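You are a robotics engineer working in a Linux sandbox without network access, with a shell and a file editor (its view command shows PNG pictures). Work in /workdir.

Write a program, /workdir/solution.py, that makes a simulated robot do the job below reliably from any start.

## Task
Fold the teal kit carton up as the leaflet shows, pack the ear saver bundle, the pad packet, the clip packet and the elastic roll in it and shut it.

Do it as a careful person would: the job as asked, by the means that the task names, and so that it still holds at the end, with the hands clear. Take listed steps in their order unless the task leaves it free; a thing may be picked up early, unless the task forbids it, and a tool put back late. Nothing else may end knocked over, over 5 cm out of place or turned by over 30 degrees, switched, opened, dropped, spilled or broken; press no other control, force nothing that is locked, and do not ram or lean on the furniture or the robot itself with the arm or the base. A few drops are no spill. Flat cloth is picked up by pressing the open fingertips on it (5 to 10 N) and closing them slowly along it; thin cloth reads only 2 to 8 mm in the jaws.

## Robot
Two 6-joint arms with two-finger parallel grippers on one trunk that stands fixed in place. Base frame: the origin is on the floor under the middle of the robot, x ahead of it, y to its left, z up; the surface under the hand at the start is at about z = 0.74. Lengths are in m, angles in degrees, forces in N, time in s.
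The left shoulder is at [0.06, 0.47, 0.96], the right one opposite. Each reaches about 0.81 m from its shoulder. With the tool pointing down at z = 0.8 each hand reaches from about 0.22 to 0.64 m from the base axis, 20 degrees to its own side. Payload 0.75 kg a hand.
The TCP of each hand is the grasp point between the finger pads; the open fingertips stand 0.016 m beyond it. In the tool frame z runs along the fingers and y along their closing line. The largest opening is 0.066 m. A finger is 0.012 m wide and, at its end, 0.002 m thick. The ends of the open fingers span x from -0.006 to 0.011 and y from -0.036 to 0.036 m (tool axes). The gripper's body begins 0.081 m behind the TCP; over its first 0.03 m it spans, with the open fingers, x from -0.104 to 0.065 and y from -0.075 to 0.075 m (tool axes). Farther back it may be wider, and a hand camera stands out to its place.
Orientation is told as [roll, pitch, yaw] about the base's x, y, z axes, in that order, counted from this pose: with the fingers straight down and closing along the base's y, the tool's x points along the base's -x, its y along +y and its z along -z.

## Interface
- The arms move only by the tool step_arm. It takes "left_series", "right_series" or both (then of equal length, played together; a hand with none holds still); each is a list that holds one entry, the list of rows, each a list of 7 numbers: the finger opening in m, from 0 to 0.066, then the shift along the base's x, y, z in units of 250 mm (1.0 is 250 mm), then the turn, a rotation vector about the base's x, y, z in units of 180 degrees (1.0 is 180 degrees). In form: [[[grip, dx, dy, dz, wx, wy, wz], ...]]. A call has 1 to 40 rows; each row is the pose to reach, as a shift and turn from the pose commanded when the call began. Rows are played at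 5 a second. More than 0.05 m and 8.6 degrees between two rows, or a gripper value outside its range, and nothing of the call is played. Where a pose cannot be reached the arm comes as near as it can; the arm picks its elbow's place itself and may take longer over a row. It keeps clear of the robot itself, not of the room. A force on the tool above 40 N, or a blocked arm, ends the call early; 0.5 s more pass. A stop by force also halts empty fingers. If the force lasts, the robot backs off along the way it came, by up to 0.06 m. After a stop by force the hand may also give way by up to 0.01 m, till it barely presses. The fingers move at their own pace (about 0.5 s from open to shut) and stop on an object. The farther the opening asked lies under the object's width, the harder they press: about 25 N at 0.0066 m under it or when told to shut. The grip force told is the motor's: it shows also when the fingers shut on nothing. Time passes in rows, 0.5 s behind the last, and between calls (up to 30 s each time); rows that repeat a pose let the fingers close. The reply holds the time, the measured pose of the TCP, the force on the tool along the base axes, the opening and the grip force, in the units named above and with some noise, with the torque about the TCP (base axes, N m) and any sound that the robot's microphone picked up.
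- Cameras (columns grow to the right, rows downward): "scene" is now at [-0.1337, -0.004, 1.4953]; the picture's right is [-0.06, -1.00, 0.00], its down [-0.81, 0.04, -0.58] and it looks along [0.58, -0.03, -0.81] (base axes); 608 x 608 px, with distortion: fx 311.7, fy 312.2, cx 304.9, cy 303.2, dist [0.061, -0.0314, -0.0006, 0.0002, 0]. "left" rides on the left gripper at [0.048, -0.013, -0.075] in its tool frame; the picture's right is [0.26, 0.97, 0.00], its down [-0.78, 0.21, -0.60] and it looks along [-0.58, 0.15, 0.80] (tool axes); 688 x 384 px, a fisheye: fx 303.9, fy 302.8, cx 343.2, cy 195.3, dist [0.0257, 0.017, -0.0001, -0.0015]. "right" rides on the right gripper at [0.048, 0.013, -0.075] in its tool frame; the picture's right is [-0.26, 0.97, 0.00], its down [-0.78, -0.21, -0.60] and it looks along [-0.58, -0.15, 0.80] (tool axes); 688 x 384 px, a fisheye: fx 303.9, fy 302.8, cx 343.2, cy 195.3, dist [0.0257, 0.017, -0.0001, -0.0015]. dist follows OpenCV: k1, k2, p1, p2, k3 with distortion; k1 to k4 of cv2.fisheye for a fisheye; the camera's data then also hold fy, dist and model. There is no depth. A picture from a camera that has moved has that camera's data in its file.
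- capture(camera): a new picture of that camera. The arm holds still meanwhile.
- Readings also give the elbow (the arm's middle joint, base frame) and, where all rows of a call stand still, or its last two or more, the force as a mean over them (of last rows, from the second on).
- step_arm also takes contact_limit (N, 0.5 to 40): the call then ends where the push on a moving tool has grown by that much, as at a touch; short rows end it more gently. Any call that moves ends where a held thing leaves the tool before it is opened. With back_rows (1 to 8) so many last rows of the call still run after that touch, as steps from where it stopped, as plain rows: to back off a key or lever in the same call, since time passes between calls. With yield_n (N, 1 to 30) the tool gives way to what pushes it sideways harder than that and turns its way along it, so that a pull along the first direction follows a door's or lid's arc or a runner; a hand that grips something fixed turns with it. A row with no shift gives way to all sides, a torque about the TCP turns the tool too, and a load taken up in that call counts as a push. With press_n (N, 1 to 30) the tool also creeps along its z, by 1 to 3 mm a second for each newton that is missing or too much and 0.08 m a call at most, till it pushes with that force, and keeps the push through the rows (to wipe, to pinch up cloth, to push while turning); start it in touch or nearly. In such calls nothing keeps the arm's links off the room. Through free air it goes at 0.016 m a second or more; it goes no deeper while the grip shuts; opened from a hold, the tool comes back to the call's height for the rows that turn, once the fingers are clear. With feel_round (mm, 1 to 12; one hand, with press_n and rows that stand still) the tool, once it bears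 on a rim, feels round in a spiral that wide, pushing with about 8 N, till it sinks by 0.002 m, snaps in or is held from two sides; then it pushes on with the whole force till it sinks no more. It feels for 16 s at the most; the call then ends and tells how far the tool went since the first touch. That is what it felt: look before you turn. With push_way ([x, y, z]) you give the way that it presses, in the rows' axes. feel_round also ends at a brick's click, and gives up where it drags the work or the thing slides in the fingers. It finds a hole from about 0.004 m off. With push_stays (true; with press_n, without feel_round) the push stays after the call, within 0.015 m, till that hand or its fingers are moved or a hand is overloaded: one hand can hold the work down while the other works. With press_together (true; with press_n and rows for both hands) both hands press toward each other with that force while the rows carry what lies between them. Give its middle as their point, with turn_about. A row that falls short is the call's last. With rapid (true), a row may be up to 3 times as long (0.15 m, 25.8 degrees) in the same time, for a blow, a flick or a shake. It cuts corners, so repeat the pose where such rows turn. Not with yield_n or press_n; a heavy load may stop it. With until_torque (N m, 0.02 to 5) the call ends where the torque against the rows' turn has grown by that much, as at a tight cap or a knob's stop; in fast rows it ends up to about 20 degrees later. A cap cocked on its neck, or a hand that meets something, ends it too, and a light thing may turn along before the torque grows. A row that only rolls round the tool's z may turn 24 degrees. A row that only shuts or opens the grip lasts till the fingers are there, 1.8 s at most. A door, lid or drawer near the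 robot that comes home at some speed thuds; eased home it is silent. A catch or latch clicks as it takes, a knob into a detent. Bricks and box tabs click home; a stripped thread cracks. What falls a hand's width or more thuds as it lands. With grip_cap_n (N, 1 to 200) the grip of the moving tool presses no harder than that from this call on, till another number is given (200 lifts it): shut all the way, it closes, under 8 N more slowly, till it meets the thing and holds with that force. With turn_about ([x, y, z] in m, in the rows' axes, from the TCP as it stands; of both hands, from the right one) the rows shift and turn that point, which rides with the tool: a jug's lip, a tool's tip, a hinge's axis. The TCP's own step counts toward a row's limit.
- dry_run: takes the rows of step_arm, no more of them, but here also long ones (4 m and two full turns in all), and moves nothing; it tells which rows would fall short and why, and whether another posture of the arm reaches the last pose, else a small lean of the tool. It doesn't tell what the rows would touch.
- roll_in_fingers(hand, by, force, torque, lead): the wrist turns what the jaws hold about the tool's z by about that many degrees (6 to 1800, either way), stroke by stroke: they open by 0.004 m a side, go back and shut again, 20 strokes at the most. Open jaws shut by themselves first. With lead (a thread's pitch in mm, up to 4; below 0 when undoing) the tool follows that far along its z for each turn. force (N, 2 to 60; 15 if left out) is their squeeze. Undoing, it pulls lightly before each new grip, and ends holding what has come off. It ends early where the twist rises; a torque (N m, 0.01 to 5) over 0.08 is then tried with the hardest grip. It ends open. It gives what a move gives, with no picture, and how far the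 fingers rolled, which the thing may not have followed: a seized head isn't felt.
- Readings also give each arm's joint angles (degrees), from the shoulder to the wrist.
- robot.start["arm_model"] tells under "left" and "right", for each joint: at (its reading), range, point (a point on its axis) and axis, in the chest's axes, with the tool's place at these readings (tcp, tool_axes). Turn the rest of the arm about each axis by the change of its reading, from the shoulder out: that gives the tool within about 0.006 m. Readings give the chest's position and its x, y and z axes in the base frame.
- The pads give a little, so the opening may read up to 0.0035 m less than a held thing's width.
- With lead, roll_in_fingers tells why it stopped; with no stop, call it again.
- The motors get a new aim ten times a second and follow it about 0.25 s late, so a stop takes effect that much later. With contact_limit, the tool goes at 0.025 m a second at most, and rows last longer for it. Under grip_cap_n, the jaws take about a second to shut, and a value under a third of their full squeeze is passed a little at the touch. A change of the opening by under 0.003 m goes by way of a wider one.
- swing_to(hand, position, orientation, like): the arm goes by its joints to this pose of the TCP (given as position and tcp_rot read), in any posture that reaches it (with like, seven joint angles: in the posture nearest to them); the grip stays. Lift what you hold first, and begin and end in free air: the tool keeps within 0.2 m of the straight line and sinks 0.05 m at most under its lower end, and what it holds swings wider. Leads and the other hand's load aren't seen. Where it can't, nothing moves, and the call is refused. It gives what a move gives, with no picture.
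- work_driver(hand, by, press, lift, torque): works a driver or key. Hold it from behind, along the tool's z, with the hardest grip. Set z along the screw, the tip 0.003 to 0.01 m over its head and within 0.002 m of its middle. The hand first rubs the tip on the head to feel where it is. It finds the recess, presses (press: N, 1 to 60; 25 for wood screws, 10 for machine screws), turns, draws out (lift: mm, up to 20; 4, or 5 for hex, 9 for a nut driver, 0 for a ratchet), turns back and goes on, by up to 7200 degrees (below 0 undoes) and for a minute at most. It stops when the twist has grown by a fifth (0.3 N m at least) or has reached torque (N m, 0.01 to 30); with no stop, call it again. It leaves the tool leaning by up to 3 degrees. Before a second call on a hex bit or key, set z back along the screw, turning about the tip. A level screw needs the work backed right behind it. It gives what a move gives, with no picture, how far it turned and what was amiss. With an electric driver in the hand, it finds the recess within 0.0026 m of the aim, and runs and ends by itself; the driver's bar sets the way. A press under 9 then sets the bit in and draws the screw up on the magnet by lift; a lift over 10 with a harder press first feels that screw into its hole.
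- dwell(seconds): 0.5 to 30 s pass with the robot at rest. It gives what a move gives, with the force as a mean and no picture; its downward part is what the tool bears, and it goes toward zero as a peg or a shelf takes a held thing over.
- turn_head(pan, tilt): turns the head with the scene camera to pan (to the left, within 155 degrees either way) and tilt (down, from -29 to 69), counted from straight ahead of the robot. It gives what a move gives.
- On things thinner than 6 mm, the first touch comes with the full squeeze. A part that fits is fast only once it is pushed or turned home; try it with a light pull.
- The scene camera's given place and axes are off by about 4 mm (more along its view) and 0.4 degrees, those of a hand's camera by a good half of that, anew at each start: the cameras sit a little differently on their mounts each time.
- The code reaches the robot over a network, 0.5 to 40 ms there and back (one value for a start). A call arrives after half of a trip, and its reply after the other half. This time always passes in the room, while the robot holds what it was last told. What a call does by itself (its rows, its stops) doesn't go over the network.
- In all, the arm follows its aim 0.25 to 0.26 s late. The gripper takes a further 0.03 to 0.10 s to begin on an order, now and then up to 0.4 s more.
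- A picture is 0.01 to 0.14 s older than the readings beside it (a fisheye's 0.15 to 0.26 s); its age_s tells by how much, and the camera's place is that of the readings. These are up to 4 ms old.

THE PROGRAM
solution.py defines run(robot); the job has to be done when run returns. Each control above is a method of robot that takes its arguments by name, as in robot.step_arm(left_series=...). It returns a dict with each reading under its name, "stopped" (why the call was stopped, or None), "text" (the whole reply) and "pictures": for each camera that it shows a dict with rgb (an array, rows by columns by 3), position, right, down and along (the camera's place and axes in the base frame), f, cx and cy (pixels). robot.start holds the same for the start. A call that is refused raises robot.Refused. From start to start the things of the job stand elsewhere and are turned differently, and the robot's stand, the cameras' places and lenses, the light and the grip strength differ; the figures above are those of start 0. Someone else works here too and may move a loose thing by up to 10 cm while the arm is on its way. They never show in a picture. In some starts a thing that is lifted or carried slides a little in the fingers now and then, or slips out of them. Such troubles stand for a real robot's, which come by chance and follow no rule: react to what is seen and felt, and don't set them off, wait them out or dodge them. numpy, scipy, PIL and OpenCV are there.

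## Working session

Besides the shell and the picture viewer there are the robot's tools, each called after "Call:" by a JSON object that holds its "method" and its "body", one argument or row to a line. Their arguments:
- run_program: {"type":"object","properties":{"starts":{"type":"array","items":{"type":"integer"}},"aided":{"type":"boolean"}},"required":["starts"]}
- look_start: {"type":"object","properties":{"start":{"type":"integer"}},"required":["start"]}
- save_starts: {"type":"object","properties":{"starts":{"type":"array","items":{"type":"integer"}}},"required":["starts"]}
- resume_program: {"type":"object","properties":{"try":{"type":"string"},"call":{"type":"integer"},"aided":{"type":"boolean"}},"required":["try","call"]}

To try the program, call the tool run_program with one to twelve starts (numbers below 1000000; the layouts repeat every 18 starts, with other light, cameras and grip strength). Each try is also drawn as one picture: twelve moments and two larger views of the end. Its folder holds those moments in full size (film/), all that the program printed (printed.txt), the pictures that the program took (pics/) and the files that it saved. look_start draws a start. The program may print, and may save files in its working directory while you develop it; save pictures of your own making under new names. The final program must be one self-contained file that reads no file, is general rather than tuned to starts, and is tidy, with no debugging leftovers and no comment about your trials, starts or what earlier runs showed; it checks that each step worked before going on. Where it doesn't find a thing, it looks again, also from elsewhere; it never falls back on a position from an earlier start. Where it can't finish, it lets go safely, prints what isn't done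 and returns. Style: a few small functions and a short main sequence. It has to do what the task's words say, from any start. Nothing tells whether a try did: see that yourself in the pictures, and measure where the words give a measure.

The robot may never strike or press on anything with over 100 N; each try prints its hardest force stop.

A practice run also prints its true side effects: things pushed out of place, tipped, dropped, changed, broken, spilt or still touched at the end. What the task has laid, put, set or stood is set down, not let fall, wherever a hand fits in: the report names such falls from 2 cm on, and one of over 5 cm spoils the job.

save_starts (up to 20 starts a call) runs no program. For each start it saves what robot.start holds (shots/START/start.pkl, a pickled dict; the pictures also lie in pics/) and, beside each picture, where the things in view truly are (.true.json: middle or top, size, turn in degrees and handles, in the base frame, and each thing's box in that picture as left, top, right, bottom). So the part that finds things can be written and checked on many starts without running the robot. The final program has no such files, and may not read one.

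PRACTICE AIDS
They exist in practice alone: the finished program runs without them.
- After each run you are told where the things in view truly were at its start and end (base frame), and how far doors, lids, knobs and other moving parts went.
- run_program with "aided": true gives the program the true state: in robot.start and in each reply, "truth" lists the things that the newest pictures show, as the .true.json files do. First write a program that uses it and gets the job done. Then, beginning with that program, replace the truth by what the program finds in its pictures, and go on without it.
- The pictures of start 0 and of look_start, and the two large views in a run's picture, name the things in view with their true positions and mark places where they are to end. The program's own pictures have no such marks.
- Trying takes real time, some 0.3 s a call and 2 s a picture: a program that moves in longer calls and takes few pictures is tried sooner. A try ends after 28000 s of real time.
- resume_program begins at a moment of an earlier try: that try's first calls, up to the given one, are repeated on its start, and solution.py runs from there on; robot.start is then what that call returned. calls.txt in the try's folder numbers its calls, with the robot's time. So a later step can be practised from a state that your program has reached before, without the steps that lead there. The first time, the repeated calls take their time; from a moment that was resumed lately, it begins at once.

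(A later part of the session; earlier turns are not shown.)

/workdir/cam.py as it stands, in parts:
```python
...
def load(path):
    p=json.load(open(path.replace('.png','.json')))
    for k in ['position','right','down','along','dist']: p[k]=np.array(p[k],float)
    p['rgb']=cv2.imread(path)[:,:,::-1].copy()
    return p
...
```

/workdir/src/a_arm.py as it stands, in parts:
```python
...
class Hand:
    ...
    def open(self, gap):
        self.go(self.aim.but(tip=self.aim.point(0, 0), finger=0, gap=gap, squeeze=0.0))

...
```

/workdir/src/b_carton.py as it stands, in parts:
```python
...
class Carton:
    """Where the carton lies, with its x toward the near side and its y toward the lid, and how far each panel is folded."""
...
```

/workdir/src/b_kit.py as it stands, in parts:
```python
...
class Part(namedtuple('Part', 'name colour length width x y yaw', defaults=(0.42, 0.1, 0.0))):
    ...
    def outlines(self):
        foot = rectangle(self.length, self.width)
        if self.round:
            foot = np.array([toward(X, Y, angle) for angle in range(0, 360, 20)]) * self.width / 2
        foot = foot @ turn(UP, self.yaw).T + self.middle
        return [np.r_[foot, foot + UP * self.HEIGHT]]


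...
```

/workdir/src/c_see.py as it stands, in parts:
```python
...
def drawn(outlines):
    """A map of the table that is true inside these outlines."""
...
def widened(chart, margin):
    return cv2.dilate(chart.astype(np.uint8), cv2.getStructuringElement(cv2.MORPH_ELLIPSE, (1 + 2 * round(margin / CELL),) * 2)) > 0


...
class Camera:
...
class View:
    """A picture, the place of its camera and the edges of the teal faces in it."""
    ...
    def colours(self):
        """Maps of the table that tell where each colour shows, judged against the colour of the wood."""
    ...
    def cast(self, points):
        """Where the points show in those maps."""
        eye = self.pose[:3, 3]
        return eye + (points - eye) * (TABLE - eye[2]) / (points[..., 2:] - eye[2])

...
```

```bash
cd /workdir; for r in 095 096 097 ; do echo "#### $r"; cat runs/$r*/out.txt; done; cat lg.py sc.py tp.py; ls runs/097*; ls
```

```text
#### 095
move ear saver bundle left yaw -90 roll 0 lean 12 to 0.375 0.037 0
   ear  310,170/-90 s0.41 err 0,-15/-1 z10
345 at part l e0,0,0 F0 g43.9/0 wt=90 ls=91 iw=89 lf=70 fw=90 rs=91 lbe=92 rbe=90 bw=13 l=9 rlw=100 C375,-4,741/182/0
347 carried l e0,0,1 F-1 g23.1/14 
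   ear  372,40/-4 s0.35 err 8,1/-4 z13
353 see 373,-5/181.7 err -2,-1/-0.3 rfe=82(90)
move pad packet left yaw -90 roll 0 lean 12 to 0.413 -0.025 -90
   pad  442,182/-92 s0.52 err -1,-7/-2 z11
358 at part l e1,0,1 F-1 g66.0/0 rfe=90 
360 carried l e0,0,4 F-2 g46.3/16 
   pad  413,-25/-90 s0.51 err -4,-5/-1 z14
366 see 373,-6/181.5 err -3,-2/-0.5 rfe=82(90)
move clip packet left yaw -24 roll 0 lean 12 to 0.333 -0.060 -90
   clip 510,162/-26 s0.54 err 1,-4/0 z11
371 at part l e0,1,-1 F-2 g59.8/0 llw=97 
372 carried l e-1,0,0 F-1 g0.0/25 
   clip 515,250/-24 s0.46 err 0,-5/2 z11
377 see 372,-5/181.5 err -4,-1/-0.5 rfe=82(90)
move clip packet left yaw -24 roll -11 lean 12 to 0.333 -0.060 -90
   clip 518,252/-28 s0.55 err 2,-3/-2 z11
382 at part l e1,-1,2 F-1 g59.8/0 
384 carried l e0,0,1 F0 g40.8/14 
   clip 332,-58/-90 s0.55 err -4,-1/1 z14
390 see 372,-5/181.6 err -4,-1/-0.4 rfe=82(90)
move elastic roll left yaw 250 roll 0 lean 12 to 0.333 -0.000 -90
   elas 252,192/250 s0.75 err -2,-1/0 z10
395 at part l e1,0,1 F0 g65.8/0 
397 carried l e0,0,1 F-2 g49.1/16 
   elas 332,-3/-90 s0.71 err -4,-6/0 z13
403 see 372,-5/181.6 err -4,-1/-0.4 rfe=82(90)
== mark 10 call 404 t 762.5 
407 see 372,-6/181.7 err -4,-2/-0.3
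412 lid 50 r e1,1,3 F0 g65.8/0 bw=90 l=42 C376,3,741/182/0
413 lid 68 r e1,1,2 F0 g65.5/1 l=62 
415 tuck l e1,4,-4 F-2 g65.8/0 lf=96 l=59 
417 81 r e5,2,15 F15 g66.0/1 lf=74 rbe=92 l=62 C379,5,741/182/0
419 shut l e0,2,-2 F-1 g66.0/0 lf=119 bw=86 l=77 C380,3,741/182/0
421 free l e1,-1,0 F-1 g66.0/0 lf=70 lbe=90 rbe=90 bw=54 l=48 C380,-12,741/182/0
== mark 11 call 424 t 809.7 l=45 
#### 096
409 see 372,-5/181.7 err -4,-1/-0.3
412 lid up r e0,0,1 F0 g65.8/0 rs=91 wt=94 rfe=90 iw=85 fw=90 rbe=90 ls=91 lf=92 lbe=87 bw=9 rlw=100 l=10 llw=97 C367,205,741/182/0
413 lid 50 r e-1,0,-3 F-2 g65.8/0 lf=71 lbe=81 C367,213,741/183/0
414 lid 70 r e0,0,-1 F-2 g65.8/0 
417 see 354,-0/212.3 err -12,-213/29.3 wt=85(94) iw=95(86) bw=90(8) l=66(10) lf=8(71) lbe=91(81)
== mark half call 418 t 787.4 
419 tuck l e0,1,-2 F-3 g66.0/0 
420 tuck l e0,-1,1 F0 g66.0/0 
421 tuck l e1,0,1 F-2 g66.0/0 
422 tuck l e0,1,1 F0 g66.0/0 
423 tuck l e1,0,1 F-1 g66.0/0 
424 tuck l e1,0,1 F0 g66.0/0 
425 83 r e-2,-3,-6 F0 g65.8/0 lf=77 bw=7 C361,226,741/187/0
STOP 9 row 6 (row 6: joint 4, 6 at its end (1 is at the shoulder); short by 0.012 m and
432 see 381,6/209.7 err 21,-221/22.7 wt=85(94) iw=95(86) bw=92(8) l=86(8) lf=11(74) lbe=91(81)
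434 shut l e-1,1,-2 F0 g66.0/0 lf=74 l=8 
436 free l e1,-1,-1 F-3 g66.0/0 lf=71 
439 see 406,-11/193.3 err 46,-238/6.3 rs=82(91) wt=85(94) iw=95(86) bw=96(8) l=91(8) lf=90(71) lbe=91(81)
STOP 12 row 4 (row 4: joint 6 at its end (1 is at the shoulder); short by 0.015 m and 5.
== mark 11 call 444 t 837.2 
#### 097
409 see 372,-5/181.6 err -4,-1/-0.4
412 lid up r e1,-1,2 F1 g65.5/0 rs=91 wt=90 iw=89 fw=90 rbe=90 ls=91 lf=70 lbe=92 bw=61 rlw=100 l=37 llw=97 C376,2,741/182/0
413 lid 50 r e1,0,2 F0 g65.8/1 bw=90 l=47 
414 lid 70 r e1,0,2 F0 g65.8/1 l=67 
417 see 373,3/181.7 err -4,0/-0.3 wt=84(90) l=65(67) lf=72(69)
== mark half call 418 t 786.6 
419 tuck l e0,0,0 F-1 g66.0/0 
420 tuck l e1,0,0 F-1 g66.0/0 
421 tuck l e0,1,0 F0 g66.0/0 lf=74 
422 tuck l e0,2,0 F0 g66.0/0 lf=91 bw=89 l=69 
423 tuck l e1,0,1 F-1 g66.0/0 lf=87 bw=87 l=79 
424 tuck l e1,1,1 F0 g66.0/0 lf=89 
425 83 r e1,-3,-2 F2 g65.5/0 lf=93 bw=90 l=85 C378,3,741/182/0
428 see 375,4/181.8 err -3,1/-0.2 wt=83(90) l=86(85) lf=94(93)
430 shut l e0,2,-1 F-1 g66.0/0 lf=88 l=92 
432 free l e1,-1,-1 F-1 g66.0/0 lf=87 bw=88 
435 see 374,4/181.8 err -4,1/-0.2 bw=87(88) l=93(93) lf=90(87)
== mark 11 call 437 t 819.4 
import pickle,sys,glob
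d=sorted(glob.glob('runs/*'))[-1] if len(sys.argv)<2 or sys.argv[1]=='-' else glob.glob('runs/'+sys.argv[1]+'*')[0]
a,b=(int(sys.argv[2]),int(sys.argv[3])) if len(sys.argv)>3 else (1,999)
s,L=pickle.load(open(d+'/log.pkl','rb'))
for i,(n,k,r) in enumerate(L,1):
    if n!='capture' and a<=i<=b:
        print(i,n,r['clock'],{a:r[a] for a in r if not a.startswith(('left','right','chest','head','clock','text','truth','pictures','stop'))},' '.join('%s=%.1f'%(''.join(w[0] for w in t['name'].split()[3:]),t['now']) for t in sorted(r.get('truth',[]),key=lambda t:t['name']) if 'now' in t))
import sys,glob,cv2,numpy as np
"""python3 sc.py run|- cam cols x0 y0 x1 y1 scale [first last]: montage of a run's pictures"""
d=sorted(glob.glob('runs/*'))[-1] if sys.argv[1]=='-' else glob.glob('runs/'+sys.argv[1]+'*')[0]
cam=sys.argv[2]; cols,x0,y0,x1,y1=map(int,sys.argv[3:8]); s=float(sys.argv[8])
F=sorted(glob.glob(d+'/film/*.png' if cam=='film' else d+'/pics/*_%s.png'%cam))
if len(sys.argv)>9: F=F[int(sys.argv[9]):int(sys.argv[10]) or None]
I=[]
for f in F:
    im=cv2.imread(f)
    if cam in('left','right'): im=im[::-1,::-1]
    im=cv2.resize((((im[y0:y1,x0:x1]/255.)**.7)*255).astype('uint8'),None,fx=s,fy=s,interpolation=cv2.INTER_CUBIC if s>1 else cv2.INTER_AREA); cv2.putText(im,f.split('/')[-1][:-4],(5,15),0,0.5,(0,0,255),1); I.append(im)
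while len(I)%cols: I.append(I[0]*0)
cv2.imwrite('pics/a.png',np.vstack([np.hstack(I[i:i+cols]) for i in range(0,len(I),cols)]))
"""tp.py run side a b : fingertips in the true carton frame"""
import pickle,sys,glob
src=''.join(open(f).read() for f in sorted(glob.glob('src/[a-b]_*.py'))); exec(''.join(l for l in src.splitlines(True) if '# DEBUG' not in l))
d=sorted(glob.glob('runs/*'))[-1] if sys.argv[1]=='-' else glob.glob('runs/'+sys.argv[1]+'*')[0]
s,L=pickle.load(open(d+'/log.pkl','rb')); st=pickle.load(open(d+'/states.pkl','rb'))['end'][1]
h=Hand.__new__(Hand); h.side=sys.argv[2]; h.offsets=st['off'][h.side=='right']; c=None
for i,(n,k,r) in enumerate(L,1):
    if 'belief' in r: c=Carton(*r['belief'][0][1])
    if n!='capture' and n!='dry_run' and int(sys.argv[3])<=i<=int(sys.argv[4]):
        h.reply=r; a=h.here()
        print(i,n,*[((a.point(f,h.width)-c.origin)@c.axes*1000).round(1) for f in(-1,1)],r[h.side+'_contact_force'],h.width)
calls.txt
film
film.png
log.pkl
out.txt
pics
printed.txt
solution.py
states.pkl
H.pkl
cal7.pkl
cam.py
dry.py
ex.py
ex_front.py
fork0.py
geo0.py
head.py
lay.py
lg.py
lib0.py
lib1.py
lib2.py
lj.py
looks.pkl
m1.py
m2.py
m3.py
mk.py
mk.sh
mkset.py
mont.py
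old
pics
pt.py
runs
sc.py
shots
solution.py
src
start0
t.py
tp.py
vis0.py
vt.py
```

View /workdir/runs/097_start108/film.png

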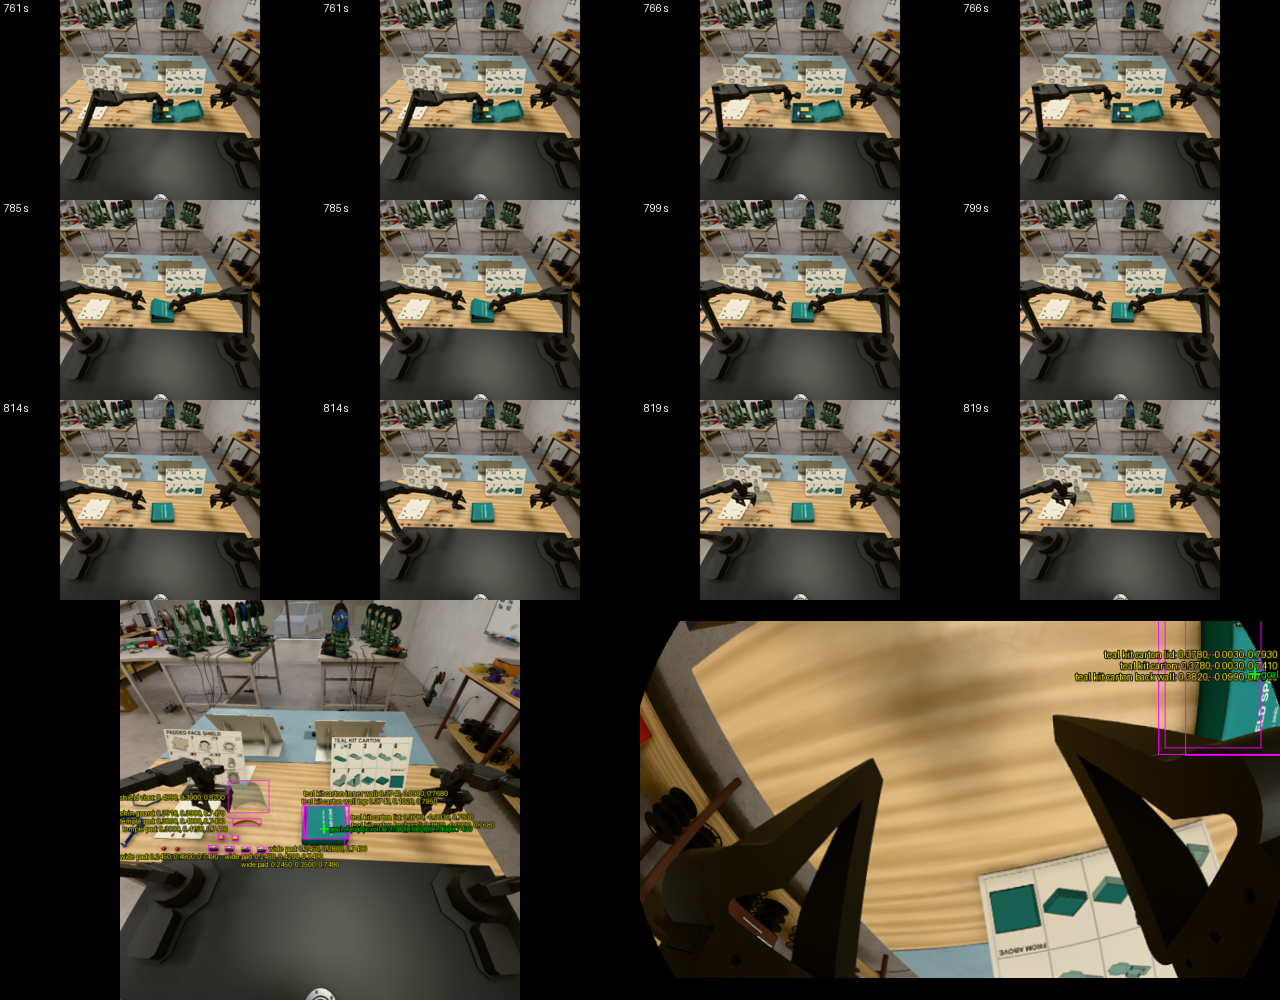

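```bash
cd /workdir; cat runs/097*/printed.txt; cat vt.py | head -60; cat dry.py | head -80; ls shots | head -50; ls pics | head -50
```

```text
import pickle,sys,time,glob
for f in ('a_arm','b_carton','b_kit','c_see'): exec(open(f'src/{f}.py').read())
np.set_printoptions(precision=2,suppress=True,linewidth=170)
NM={('side',1):'right side',('side',-1):'left side',('wing',1):'right lid wing',('wing',-1):'left lid wing','front':'front wall','top':'wall top','inner':'inner wall','back':'back wall','lid':'lid','flap':'lid flap',**{('ear',s,e):f'{a} {b} ear' for s,a in((1,'right'),(-1,'left')) for e,b in((1,'back'),(-1,'front'))}}
SH={k:''.join(w[0] for w in v.split()) for k,v in NM.items()}
class FR: pass
def cameras(reply):
    r=FR(); r.start=reply; return {'scene':Camera('scene'),**{s:Camera(s,Hand(r,s)) for s in SHOULDER}}
def views_of(o,C):
    for s in SHOULDER: C[s].hand.reply=o['reply']
    return [View(C[c],p) for c,p in o['pics'].items()]
def true_of(o):
    T=o['T']; return Carton(*T['']['centre'][:2],T['']['yaw']%360,{k:T[v]['now'] for k,v in NM.items() if v in T})
def overlay(v,c,s=1):
    im=cv2.resize(((v.rgb[:,:,::-1]/255)**.8*255).astype('uint8'),None,fx=s,fy=s,interpolation=cv2.INTER_CUBIC)
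    for P,col in((v.edges[0],(0,255,255)),(v.project(c.edges_seen_from(v.pose[:3,3])[1]),(0,0,255))):
        for u,w in (P+.5)*s:
            if 0<=u<im.shape[1] and 0<=w<im.shape[0]: im[int(w),int(u)]=col
    return im
"""python3 dry.py x y yaw [-v]: plays solution.py's main on ideal arms and reports limits and clearances per step"""
import sys,numpy as np
from scipy.spatial import cKDTree
G={'__name__':'dry'}; exec(compile(open('solution.py').read(),'solution.py','exec'),G); globals().update({k:v for k,v in G.items() if k!='__name__'})
def box(x,y,z,s=0.012): return np.array(np.meshgrid(*[np.linspace(a,b,int(abs(b-a)/s)+2) for a,b in(x,y,z)])).reshape(3,-1).T
BODY=np.vstack([box((-.025,.025),(-.075,.075),(-.081,-.111)),box((-.104,0),(-.03,.03),(-.081,-.14)),box((0,.065),(-.03,.03),(-.07,-.11)),box((-.06,.025),(-.035,.035),(-.11,-.22))])-[0,0,0.016]
def fingers(g):
    return np.array([[sx*(0.006+0.35*min(u,0.06)),sy*(g/2+t*(0.002+0.3*u)),-u] for u in np.arange(0,0.1,0.006) for sx in(-1,0,1) for sy in(-1,1) for t in(0,1)])
def cloud(a): p=a.point(0,0); return p+fingers(a.gap)@a.axes.T,p+BODY@a.axes.T
x,y,yaw=map(float,sys.argv[1:4]); HS={}; ACC=[]; T=[0]
class FR:
    start={'left_position':[.3,.3,.97],'right_position':[.3,-.3,.97],**{h+k:v for h in SHOULDER for k,v in(('_tcp_rot',[0,0,0]),('_width',.003))}}
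    def __getattr__(s,n): return lambda **k:s.start
class TT(dict):
    def __missing__(s,k): return {'now':45}
CUR=[x,y,yaw]; G['truth']=lambda:TT({'':dict(centre=[CUR[0],CUR[1],.741],yaw=CUR[2],tilt=0)})
p0=Pose.__init__
def pinit(s,*a): CUR[:]=a; p0(s,*a)
Pose.__init__=pinit
def play(s,aims,**k):
    HS[s.side]=s; T[0]+=len(aims)*.2+.5
    for a in aims:
        s.aim=a; c={h:cloud(HS[h].aim) for h in HS}; hh=cKDTree(np.vstack(c['left'])).query(np.vstack(c['right']))[0].min() if len(c)>1 else 1
        q=a.joints(s.side); A=np.vstack(c[s.side]); lo=A[(A[:,2]<0.84)&(A[:,2]>0.775)]
        ACC.append((s.side,[q[1],-q[2],abs(q[3]),q[4],-q[4],abs(q[5]),-(c[s.side][1][:,2].min()-.74)*1e3,-(lo[:,0].min() if len(lo) else .999)*1e3,(A[:,0]-0.5*(A[:,2]-.74)).max()*1e3,-hh*1e3]))
    return len(aims)
def rep(h=None,tag=''):
    for h in SHOULDER:
        a=[v for k,v in ACC if k==h]
        if a:
            m=np.max(a,0); bad=m>[66,-30,170,122,-15,172,-8,-185,545,-12]
            if bad.any() or '-v' in sys.argv: print('%3.0fs %-12s %s '%(T[0],tag,h[0])+' '.join('%s%s=%.0f'%('!'*int(b),n,abs(v) if i!=6 else -v) for i,(n,v,b) in enumerate(zip('sh el fr wp wpmin roll z xmin xmax hh'.split(),m,bad))))
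    ACC.clear()
Hand.play=play; Hand.swing=lambda s,a:play(s,[a]); here0=Hand.here; Hand.here=lambda s:s.aim.but(tip=s.aim.point(0,0),finger=0) if hasattr(s,'aim') else here0(s); Hand.width=property(lambda s:max(0.003,s.aim.gap-0.006) if hasattr(s,'aim') else 0)
G['rep']=rep; G['say']=lambda*a:0; G['main'](FR()); rep(0,'end'); print('time',round(T[0]))
0
1
10
11
12
13
14
15
16
17
2
3
4
5
6
7
8
9
a.png
b.png
lay.png
m0.png
m1.png
m2.png
t.png
```

```bash
cd /workdir; for r in 054 074 079 082 ; do echo "#### $r"; cat runs/$r*/out.txt | cut -c1-150; done
```

```text
#### 054
cal [0.4 1.7 1.3 1.3 1.1 1.3 2.1 2.7 1.6 2.2 3.6 2.  1.6] [-1.  -0.1  0.   0.7 -1.   1. ] [-1.4 -0.3  0.6  2.3  1.9 -3. ]
== mark 1 call 33 t 49.6 C444,-228,741/170/0
   ear  295,32/-38 s0.53 err -2,-1/1 z10
   pad  520,68/32 s0.48 err 2,-3/1 z11
   clip 510,165/-24 s0.52 err 2,-2/2 z11
   elas 255,192/0 s0.58 err 1,-1/0 z10
== mark 2 call 39 t 51.2 
move pad packet left yaw 32 roll 10 lean 0 to 0.440 0.185 -90
   pad  515,65/30 s0.54 err -3,-5/-1 z11
42 at part l e1,0,3 F0 g66.0/0 
44 carried l e1,0,-1 F-1 g47.8/14 
   pad  442,185/-90 s0.51 err -1,-4/0 z11
move ear saver bundle left yaw -38 roll 0 lean 0 to 0.310 0.180 -90
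   ear  298,30/-40 s0.52 err 1,-3/-1 z10
51 at part l e0,1,0 F0 g43.9/0 
53 carried l e0,-1,-1 F-1 g23.1/17 
   ear  310,180/-90 s0.50 err 0,-5/-1 z10
== mark 3 call 59 t 91.9 
62 see 438,-231/168.9 err -6,-3/-1.1
66 table 0.5 card 2.8 level -3.0 r e-2,-1,0 F12 g65.8/0 
67 nip r e-3,-1,0 F17 g57.5/9 
68 top r e0,1,-1 F10 g49.4/12 rs=47 C468,-230,741/170/0
70 nip r e-1,-1,1 F11 g46.5/9 rs=17 C462,-231,741/170/0
71 top r e2,-2,1 F14 g45.5/12 rs=65 
73 nip r e0,-1,0 F11 g41.6/9 rs=30 C457,-230,741/170/0
74 top r e2,-1,1 F14 g39.3/11 rs=80 
76 face r e-3,1,1 F11 g2.1/34 rs=131 C452,-228,741/171/0
78 carried r e5,0,3 F2 g1.8/33 rs=89 C389,-160,741/178/0
82 over r e-4,1,4 F17 g17.7/7 rs=148 rfe=-28 rbe=-28 C389,-157,741/178/0
STOP 20 stopped in row 3 (right hand): the force on the tool passed its limit at 40 N (t
87 rest r e0,0,-1 F-2 g60.3/0 rs=86 rfe=-12 rbe=-12 C393,-158,741/178/0
90 see 388,-160/177.4 err -5,-2/-0.6 rbe=-1(-12) rfe=0(-12)
94 table -0.1 card 2.5 level -3.0 r e-1,-1,0 F11 g66.0/0 
95 nip r e0,-2,0 F8 g57.2/9 
96 top r e-5,-2,-4 F10 g42.4/0 C366,-158,741/178/0
98 nip r e-1,-2,0 F10 g49.7/8 
99 top r e-4,-2,-4 F11 g35.1/0 ls=4 C368,-160,741/178/0
101 nip r e1,-2,0 F11 g49.9/9 C365,-160,742/178/0
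102 top r e-3,-1,1 F15 g49.4/13 ls=52 
104 face r e9,0,20 F30 g37.4/23 ls=77 C362,-161,741/178/0
107 rest r e1,0,0 F-1 g36.4/0 ls=39 C355,-157,741/178/0
110 see 350,-158/177.5 err -5,-1/-0.5 ls=1(39) rbe=-1(-12) rfe=-0(-12)
113 see 344,-158/177.5 err -11,-1/-0.5 ls=-0(39) rbe=-3(-12) rfe=-1(-12)
117 table 0.1 card 2.8 level -2.5 r e-2,-1,0 F12 g65.8/0 
118 nip r e-5,0,0 F16 g47.8/7 ls=44 C358,-157,741/178/0
119 top r e-4,0,-4 F7 g33.0/0 ls=98 C354,-158,741/178/0
121 nip r e-4,-2,0 F12 g28.1/5 ls=55 C351,-158,741/179/0
122 top r e-4,-1,-4 F11 g13.5/2 ls=116 C353,-157,741/179/0
STOP 12 stopped in row 4 (right hand): the held thing left the tool; the commanded pose 
128 face r e2,-2,1 F8 g2.1/25 ls=130 C355,-158,741/178/0
130 carried r e0,-1,2 F0 g2.1/24 ls=90 C384,-128,742/180/0
134 over r e6,-1,7 F12 g18.2/6 lfe=-19 lbe=-19 ls=145 C381,-128,741/180/0
136 rest r e-1,-1,-1 F-3 g60.3/0 lfe=-6 lbe=-6 ls=84 C377,-129,741/181/0
== mark 4 call 137 t 261.6 
140 see 372,-133/179.9 err -5,-4/-1.1 rs=86(85) ls=84(84) rbe=-5(-12) rfe=-2(-12)
143 hold l e0,2,0 F14 g0.0/0 
145 see 372,-133/180.0 err -5,-4/-1.0 rfe=-4(-12)
146 ear over r e0,-1,0 F-1 g6.5/9 lbe=172 
147 ear rest r e0,0,-2 F-2 g62.1/0 lbe=94 ls=82 
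SHORT 30 ["row 12 (row 12: the arm would meet the robot's body; short by 0.015 m and 1.0 degrees)"]
148 ear over r e-27,-67,15 F5 g0.0/1 
149 ear rest r e-31,-67,11 F-2 g61.6/0 rbe=0 
153 hold r e-36,-73,0 F2 g0.0/11 C372,-122,741/181/0
155 see 367,-122/180.3 err -5,-0/-0.7 rbe=92(0)
156 ear over l e0,-1,0 F-1 g6.2/8 lfe=172 ls=87 
157 ear rest l e-1,-1,-2 F-3 g61.9/0 lfe=96 ls=84 
SHORT 30 ["row 12 (row 12: the arm would meet the robot's body; short by 0.007 m and 0.0 degrees)"]
158 ear over l e-27,66,9 F7 g0.0/8 
159 ear rest l e-28,67,1 F0 g61.6/0 rfe=2 C372,-124,741/181/0
== mark 5 call 161 t 321.5 
165 see 367,-127/180.0 err -4,-2/-1.0 rbe=92(0) rfe=92(2)
FAILED the side wall is not in the fingers
#### 074
64 see 439,-231/168.9 err -5,-3/-1.1
66 hold r e-1,-2,0 F10 g0.0/25 C444,-228,741/170/0
67 slid r e-2,1,0 F10 g0.0/26 C416,-145,741/173/0
71 see 410,-149/172.9 err -4,-4/-1.1
74 see 409,-147/172.8 err -5,-2/-1.2
76 hold l e1,2,0 F16 g0.0/26 C414,-145,741/174/0
79 see 408,-150/172.9 err -6,-5/-1.1
81 hold r e-2,-1,0 F10 g0.0/25 
82 slid r e-3,0,0 F10 g0.0/26 C423,-144,741/178/0
86 see 418,-147/177.5 err -5,-3/-0.5
89 see 418,-147/177.4 err -5,-3/-0.6
92 see 419,-148/177.3 err -4,-4/-0.7
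95 edge -0.5 r e2,0,0 F-2 g48.1/1 
97 grip r e-3,-1,-1 F6 g46.3/27 
100 free r e1,0,-1 F-1 g47.6/0 ls=17 
103 see 418,-148/177.9 err -5,-4/-1.1
106 edge 0.5 r e-3,0,0 F0 g48.4/1 
108 grip r e0,0,0 F8 g46.3/28 
111 free r e0,0,-1 F-2 g48.4/0 rs=18 
116 see 414,-141/178.2 err -4,-2/-0.8 rs=17(18)
119 nip r e-1,-2,0 F13 g55.9/9 C417,-139,741/179/0
120 top r e-2,-1,-2 F12 g46.3/10 rs=66 
122 nip r e2,-2,0 F8 g42.1/8 rs=32 C414,-139,741/179/0
123 top r e2,-2,1 F15 g39.8/12 rs=82 
125 nip r e3,-2,0 F9 g34.6/6 rs=45 C411,-139,741/179/0
STOP 19 stopped in row 11 (right hand): the held thing left the tool; the commanded pose
129 face r e-3,0,1 F12 g1.8/32 rs=135 C402,-138,741/179/0
131 carried r e3,4,4 F6 g1.8/33 rs=89 C387,-153,741/179/0
135 over r e-3,1,2 F17 g23.4/0 rbe=-26 rs=145 rfe=-26 C387,-151,741/179/0
137 rest r e0,-1,-1 F-4 g60.3/0 rbe=-12 rs=86 rfe=-12 C390,-153,741/179/0
140 see 386,-155/178.7 err -4,-2/-0.3 ls=18(17) rbe=1(-12) rfe=1(-12)
143 nip r e-3,-2,0 F12 g57.7/9 
144 top r e-3,-3,-2 F12 g46.3/7 ls=66 C385,-154,741/178/0
146 nip r e-4,-2,0 F14 g42.9/9 ls=33 C387,-153,741/179/0
147 top r e-3,1,0 F15 g39.0/12 ls=83 
STOP 12 stopped in row 6 (right hand): the force on the tool passed its limit at 40 N (t
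152 nip r e-5,0,0 F13 g35.9/6 ls=45 
STOP 19 stopped in row 11 (right hand): the held thing left the tool; the commanded pose
158 face r e2,-2,2 F9 g1.8/32 ls=135 C396,-154,741/179/0
160 carried r e2,-1,5 F2 g1.8/33 ls=90 C396,-118,742/180/0
164 over r e5,-1,6 F12 g21.3/6 ls=144 lbe=-19 lfe=-18 
166 rest r e0,-1,-1 F-2 g60.3/0 ls=84 lbe=-5 lfe=-5 C390,-119,741/180/0
== mark 4 call 167 t 303.2 
170 see 385,-122/179.7 err -5,-3/-0.3 rs=84(85) ls=84(84) rbe=1(-12) rfe=1(-11)
173 hold l e-1,1,0 F15 g0.0/6 
175 see 385,-123/179.8 err -5,-4/-0.2 rfe=1(-11)
177 ear over r e5,-5,1 F-1 g4.2/0 bw=-2 ls=103 lbe=14 C387,-117,742/179/0
178 ear rest r e0,0,-3 F-3 g62.1/0 bw=0 ls=84 lbe=6 C378,-119,741/175/0
180 see 373,-123/174.0 err -5,-4/-1.0 rfe=1(-11) lbe=-7(6)
182 ear over r e0,-1,0 F0 g6.0/11 ls=87 lbe=172 
183 ear rest r e-1,0,-2 F-2 g61.6/0 ls=84 lbe=93 
STOP 14 row 11 (row 11: the arm would meet the robot's body; short by 0.011 m and 0.0 de
STOP 20 row 4 (row 4: the arm would meet the robot's body; short by 0.004 m and 3.0 degr
Traceback (most recent call last):
  File "solution.py", line 1392, in run
    if FIRST<=i<STOP: step(b); mark(b,i+1)
                      ~~~~^^^
  File "solution.py", line 1020, in fold_ears
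    fold_ear(bench, hand, side, end)
    ~~~~~~~~^^^^^^^^^^^^^^^^^^^^^^^^
  File "solution.py", line 1002, in fold_ear
    hand.go(*path[1:], path[-1].but(squeeze=0.005), step=0.012, wait=1, cap=27)
    ~~~~~~~^^^^^^^^^^^^^^^^^^^^^^^^^^^^^^^^^^^^^^^^^^^^^^^^^^^^^^^^^^^^^^^^^^^^
  File "solution.py", line 239, in go
    done = self.play(aims[:40], **({'grip_cap_n': cap} if cap else {}))
  File "solution.py", line 219, in play
    self.take_stock()
    ~~~~~~~~~~~~~~~^^
  File "solution.py", line 227, in take_stock
    if all(hand.swing(hand.here()) for hand in (self, self.other)):
       ~~~^^^^^^^^^^^^^^^^^^^^^^^^^^^^^^^^^^^^^^^^^^^^^^^^^^^^^^^^
  File "solution.py", line 227, in <genexpr>
    if all(hand.swing(hand.here()) for hand in (self, self.other)):
           ~~~~~~~~~~^^^^^^^^^^^^^
  File "solution.py", line 180, in swing
    self.reply = self.other.reply = self.robot.swing_to(hand=self.side, position=tcp.tolist(),
                                    ~~~~~~~~~~~~~~~~~~~^^^^^^^^^^^^^^^^^^^^^^^^^^^^^^^^^^^^^^^
  File "solution.py", line 1351, in f
    r=getattr(s.r,n)(**k); LOG.append((n,k,r)); note(r)
Refused: it found no way there; nothing moved

#### 079
172 see 384,-123/179.7 err -6,-4/-0.3 rs=84(85) ls=84(84) rbe=1(-12)
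175 hold l e0,2,0 F15 g0.0/6 ls=84 lbe=-5 lfe=-5 rs=85 rbe=-12 rfe=-11 C390,-119,741/180/0
177 see 385,-123/179.7 err -5,-4/-0.3 rfe=1(-11)
179 ear bent r e0,-1,0 F-1 g61.9/0 lbe=90 
180 ear over r e-1,-1,1 F0 g5.5/30 ls=87 lbe=172 
181 ear rest r e0,-1,-2 F-3 g61.9/0 ls=84 lbe=93 
183 see 385,-122/179.8 err -5,-4/-0.2 rfe=1(-11) lbe=93(93)
185 ear bent r e1,0,-1 F-1 g61.9/0 rbe=92 
186 ear over r e0,-1,-1 F0 g6.2/4 rs=90 rbe=172 
187 ear rest r e0,0,-1 F-2 g61.6/0 rs=85 rbe=91 
189 see 385,-120/179.9 err -4,-2/-0.1 rbe=90(91) rfe=-1(-11)
193 hold r e0,0,0 F15 g0.0/11 C386,-111,741/181/0
195 see 380,-112/180.2 err -6,-1/-0.8
197 ear bent l e1,2,0 F0 g61.9/0 lfe=89 
198 ear over l e1,1,2 F0 g19.5/1 lfe=151 
199 ear rest l e1,0,-2 F-1 g62.1/0 ls=83 lfe=81 
201 see 381,-113/179.9 err -4,-2/-1.1 lfe=82(81)
203 ear bent l e1,1,0 F0 g62.1/0 rfe=90 
204 ear over l e1,0,0 F0 g19.0/1 rfe=152 
205 ear rest l e0,-1,-2 F-3 g62.4/0 rfe=81 
207 see 379,-110/180.3 err -6,1/-0.7 rfe=83(81)
== mark 5 call 209 t 393.7 C381,-115,741/181/0
213 see 375,-118/180.2 err -6,-3/-0.8
217 under l e5,5,-1 F0 g0.0/0 rs=83 C381,-119,756/179/7
222 see 375,-124/179.2 err -4,-1/-0.8
== mark under call 223 t 416.4 fw=3 rs=87 wt=2 iw=2 C379,-123,744/180/1
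225 hold r e-1,0,0 F19 g0.0/25 fw=5 C379,-124,741/180/0
226 (96, 30) l e0,6,-6 F-4 g0.0/0 fw=8 wt=7 iw=6 
228 (85, 48) l e1,5,-3 F-1 g0.0/0 fw=12 wt=17 iw=14 
230 (60, 55) l e3,3,-1 F0 g0.0/0 fw=13 wt=46 C380,-126,741/179/0
232 (32, 70) l e3,4,0 F0 g20.0/0 fw=30 wt=58 
234 (8, 78) l e3,2,2 F0 g49.9/0 fw=50 rs=85 rfe=83 iw=11 
236 (-10, 77) l e2,0,3 F1 g60.1/0 ls=81 lfe=83 fw=62 wt=63 rfe=85 
238 (-26, 75) l e2,1,3 F0 g58.5/2 lfe=86 fw=74 rfe=87 
240 (-42, 72) l e2,-1,3 F0 g54.3/0 lfe=100 fw=90 wt=57 rfe=96 iw=9 
242 (-46, 58) l e3,1,4 F4 g50.4/0 ls=84 lfe=102 wt=59 rfe=102 iw=27 
244 (-45, 44) l e-3,6,-9 F3 g45.8/1 ls=86 lfe=89 fw=87 rs=86 wt=64 rfe=89 iw=68 
246 (-37, 30) l e-4,3,-10 F0 g36.1/2 iw=88 
248 (-26, 18) l e-5,0,-5 F1 g26.8/2 fw=89 iw=100 
250 (-17, 8) l e-5,-2,0 F0 g18.2/1 ls=88 rs=88 iw=108 
252 pinch l e-4,-4,-1 F0 g8.1/33 wt=69 iw=111 
#### 082
64 see 439,-231/168.8 err -5,-3/-1.2
66 hold r e0,0,0 F8 g0.0/25 C444,-228,741/170/0
67 slid r e-2,0,0 F12 g0.0/26 C415,-147,741/174/0
71 see 408,-150/173.3 err -4,-3/-0.7
74 see 408,-149/173.3 err -4,-2/-0.7
76 hold l e0,3,0 F16 g0.0/26 C412,-147,741/174/0
79 see 407,-151/173.3 err -5,-4/-0.7
81 hold r e-2,-1,-1 F10 g0.0/25 
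82 slid r e-2,0,-1 F10 g0.0/26 C423,-145,741/179/0
86 see 418,-149/178.2 err -5,-4/-0.8
89 see 418,-149/178.1 err -5,-4/-0.9
92 see 418,-149/178.1 err -5,-4/-0.9
95 edge -0.6 r e1,0,0 F-4 g48.4/0 
97 grip r e-3,-1,-1 F5 g46.3/28 
100 free r e0,0,-1 F0 g48.6/0 ls=17 
103 see 418,-149/178.6 err -5,-3/-0.4
106 edge 0.2 r e-3,-1,0 F1 g48.9/1 
108 grip r e0,-1,0 F7 g46.3/26 
111 free r e0,0,-2 F-2 g48.1/0 rs=18 
116 see 414,-143/178.9 err -4,-2/-1.1 rs=17(18)
119 nip r e-1,-2,0 F12 g55.6/9 C417,-141,741/180/0
120 top r e-1,-1,-2 F12 g46.0/10 rs=67 C419,-141,741/180/0
122 nip r e1,-2,0 F9 g41.9/8 rs=32 C414,-142,741/180/0
123 top r e2,-2,1 F14 g39.5/12 rs=82 
125 nip r e2,-2,0 F9 g35.4/5 rs=44 C410,-141,741/180/0
126 face r e-3,0,1 F11 g2.1/33 rs=132 C403,-140,741/180/0
128 carried r e1,2,3 F1 g1.8/34 rs=89 C385,-154,741/179/0
132 over r e-4,1,4 F18 g17.2/8 rbe=-42 rs=152 rfe=-41 C387,-153,741/179/0
134 rest r e0,-1,-1 F-2 g59.8/0 rbe=-16 rs=88 rfe=-16 C389,-155,741/179/0
137 see 384,-158/178.3 err -5,-3/-0.7 ls=17(17) rbe=1(-16) rfe=1(-16)
140 nip r e-1,-2,0 F7 g53.8/7 
141 top r e-2,-1,-1 F12 g46.3/13 ls=67 C386,-155,741/179/0
143 nip r e-5,-2,0 F13 g42.6/8 ls=33 
144 top r e-3,0,0 F14 g38.7/12 ls=84 
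146 nip r e-6,-1,0 F19 g36.1/8 ls=46 C389,-155,741/179/0
STOP 19 stopped in row 7 (right hand): the held thing left the tool; the commanded pose 
150 face r e7,2,20 F26 g32.2/26 ls=84 C385,-152,741/178/0
152 carried r e0,-1,2 F1 g1.8/33 ls=89 C393,-118,742/181/0
156 over r e4,-1,4 F11 g15.1/6 ls=139 lbe=-7 lfe=-7 C376,-118,741/181/0
158 rest r e0,0,-4 F-3 g59.5/0 ls=80 lbe=-0 lfe=-0 C371,-119,741/182/0
== mark 4 call 159 t 295.1 
162 see 366,-122/180.9 err -5,-3/-1.1 rs=88(87) ls=80(80) rbe=1(-16) rfe=1(-16)
165 hold l e0,2,0 F16 g0.0/6 
167 see 367,-123/180.8 err -4,-4/-1.2 rbe=3(-16) rfe=2(-16)
169 ear bent r e1,0,0 F-1 g61.6/0 lbe=92 
170 ear over r e0,-1,0 F0 g6.2/5 ls=87 lbe=172 
171 ear rest r e1,0,-2 F-3 g62.4/0 ls=80 lbe=93 
173 see 367,-123/181.0 err -4,-5/-1.0 rbe=2(-16) rfe=2(-16) lbe=93(93)
175 ear bent r e1,0,0 F-1 g62.4/0 rbe=91 
176 ear over r e0,-1,0 F0 g5.2/26 rbe=172 rs=90 
177 ear rest r e1,0,-1 F-2 g62.1/0 rbe=91 rs=86 
179 see 366,-121/180.9 err -5,-3/-1.1 rbe=90(91) rfe=2(-16)
183 hold r e-1,-1,0 F15 g0.0/0 C367,-112,741/182/0
185 see 362,-113/181.4 err -5,-1/-0.6 rfe=-2(-16)
187 ear bent l e0,2,-1 F0 g61.6/0 lfe=90 
188 ear over l e1,2,1 F0 g19.5/0 ls=82 lfe=151 
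189 ear rest l e0,0,-2 F-2 g61.6/0 ls=80 lfe=81 
191 see 363,-114/181.2 err -4,-2/-0.8 rfe=-3(-16) lfe=82(81)
193 ear bent l e0,2,0 F0 g61.6/0 rfe=92 
194 ear over l e0,0,1 F-1 g19.2/0 rfe=153 
195 ear rest l e0,1,-2 F-4 g62.4/0 rfe=82 
197 see 361,-111/181.6 err -6,1/-0.4 rfe=82(82)
== mark 5 call 199 t 384.3 C363,-115,741/182/0
203 see 358,-118/181.3 err -5,-3/-0.7
207 under l e4,6,-2 F0 g0.0/0 rs=84 C363,-119,756/180/7
212 see 358,-123/180.1 err -4,-1/-0.9
== mark under call 213 t 407.0 rs=88 fw=3 wt=2 iw=2 C362,-123,743/181/1
215 hold r e0,-1,0 F15 g0.0/25 fw=5 C362,-124,741/181/0
216 (96, 30) l e-2,6,-7 F-2 g0.0/0 fw=8 wt=7 iw=7 
218 (85, 48) l e-1,5,-5 F-2 g0.0/0 fw=11 wt=19 iw=14 
220 (60, 52) l e2,6,-2 F0 g0.0/0 fw=13 wt=44 iw=12 
222 (42, 48) l e3,3,0 F0 g0.0/0 wt=75 
224 (30, 46) l e3,4,-1 F0 g0.0/0 wt=94 
226 (28, 62) l e2,2,-3 F-4 g19.8/0 wt=92 iw=8 
228 (8, 74) l e2,3,-1 F1 g50.2/1 fw=9 wt=81 iw=5 
230 (-10, 77) l e2,3,-1 F1 g60.3/1 wt=103 iw=8 
232 (-26, 75) l e3,2,0 F1 g58.8/1 wt=128 lfe=85 rfe=85 
234 (-42, 72) l e3,1,2 F-1 g53.8/0 fw=7 wt=138 lfe=90 rfe=90 
236 (-46, 58) l e0,1,-2 F0 g49.7/0 fw=2 wt=142 
238 (-45, 44) l e-4,8,-13 F1 g44.5/0 fw=-0 wt=153 lfe=94 rfe=95 
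240 (-37, 30) l e-4,5,-10 F2 g35.6/0 rs=87 wt=158 lfe=97 rfe=99 
242 (-26, 18) l e-4,2,-2 F3 g26.3/0 iw=11 lfe=101 rfe=104 
244 (-17, 8) l e-3,-1,0 F1 g17.9/0 ls=78 wt=154 iw=25 lfe=109 rfe=111 
246 pinch l e-2,-2,1 F0 g0.0/26 rs=85 
247 shear l e-2,-2,-2 F4 g0.0/26 lfe=81 
248 back l e-2,4,0 F13 g0.0/26 
249 shear l e-2,-1,-2 F10 g0.0/25 
250 back l e-2,4,-1 F17 g0.0/25 rs=84 
251 shear l e-2,-1,-2 F15 g0.0/25 
252 back l e-2,4,0 F23 g0.0/26 
```

```bash
cd /workdir; cp -r src old/src_0620; cat > q.py <<'EOF'
"""q.py run...: stray teal and bare wood for each logged belief"""
import pickle,sys,glob
src=''.join(open(f).read() for f in sorted(glob.glob('src/[a-c]_*.py'))); exec(''.join(l for l in src.splitlines(True) if '# DEBUG' not in l))
for run in sys.argv[1:]:
    d=glob.glob('runs/'+run+'*')[0]
    s,L=pickle.load(open(d+'/log.pkl','rb')); st=pickle.load(open(d+'/states.pkl','rb'))['end'][1]
    cam=Camera('scene'); cam.error=st['err'][0]; out=[]
    for i,(n,k,r) in enumerate(L):
        if 'belief' in r:
            c=Carton(*r['belief'][0][1]); v=View(cam,L[i-1][2]['pictures']['scene'])
            shape=drawn(v.cast(o) for o in c.outlines())
            teal=ndimage.binary_propagation(shape&v.colours['teal'],mask=v.colours['teal'])
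            out.append('%d:%.2f/%.2f'%(i+1,(teal&~widened(shape,0.012)).sum()/shape.sum(),(v.colours['wood']&~widened(~shape,0.012)).sum()/shape.sum()))
    print(run,*out)
EOF
python3 q.py 054 074 082 094 095 096 097
```

```text
054 62:0.00/0.00 90:0.00/0.00 110:0.00/0.00 113:0.01/0.00 140:0.00/0.00 145:0.00/0.00 155:0.00/0.00 165:0.00/0.00
074 5:0.00/0.00 12:0.00/0.00 15:0.00/0.00 20:0.00/0.00 27:0.00/0.00 30:0.00/0.00 33:0.00/0.00 44:0.00/0.00 57:0.00/0.00 81:0.00/0.00 111:0.00/0.00 116:0.00/0.00 121:0.00/0.00
082 5:0.00/0.00 12:0.00/0.00 15:0.00/0.00 20:0.00/0.00 27:0.00/0.00 30:0.00/0.00 33:0.00/0.00 44:0.00/0.00 57:0.00/0.00 78:0.00/0.00 103:0.00/0.00 108:0.00/0.00 114:0.00/0.00 120:0.00/0.00 126:0.00/0.00 132:0.00/0.00 138:0.00/0.00 144:0.00/0.00 153:0.00/0.00
094 11:0.00/0.00 74:0.00/0.00
095 16:0.00/0.00 29:0.00/0.00 40:0.00/0.00 53:0.00/0.00 66:0.00/0.00 70:0.00/0.00
096 5:0.00/0.01 13:0.22/0.06 28:0.08/0.01 35:0.29/0.02
097 5:0.00/0.00 13:0.00/0.00 24:0.00/0.00 31:0.00/0.00
```

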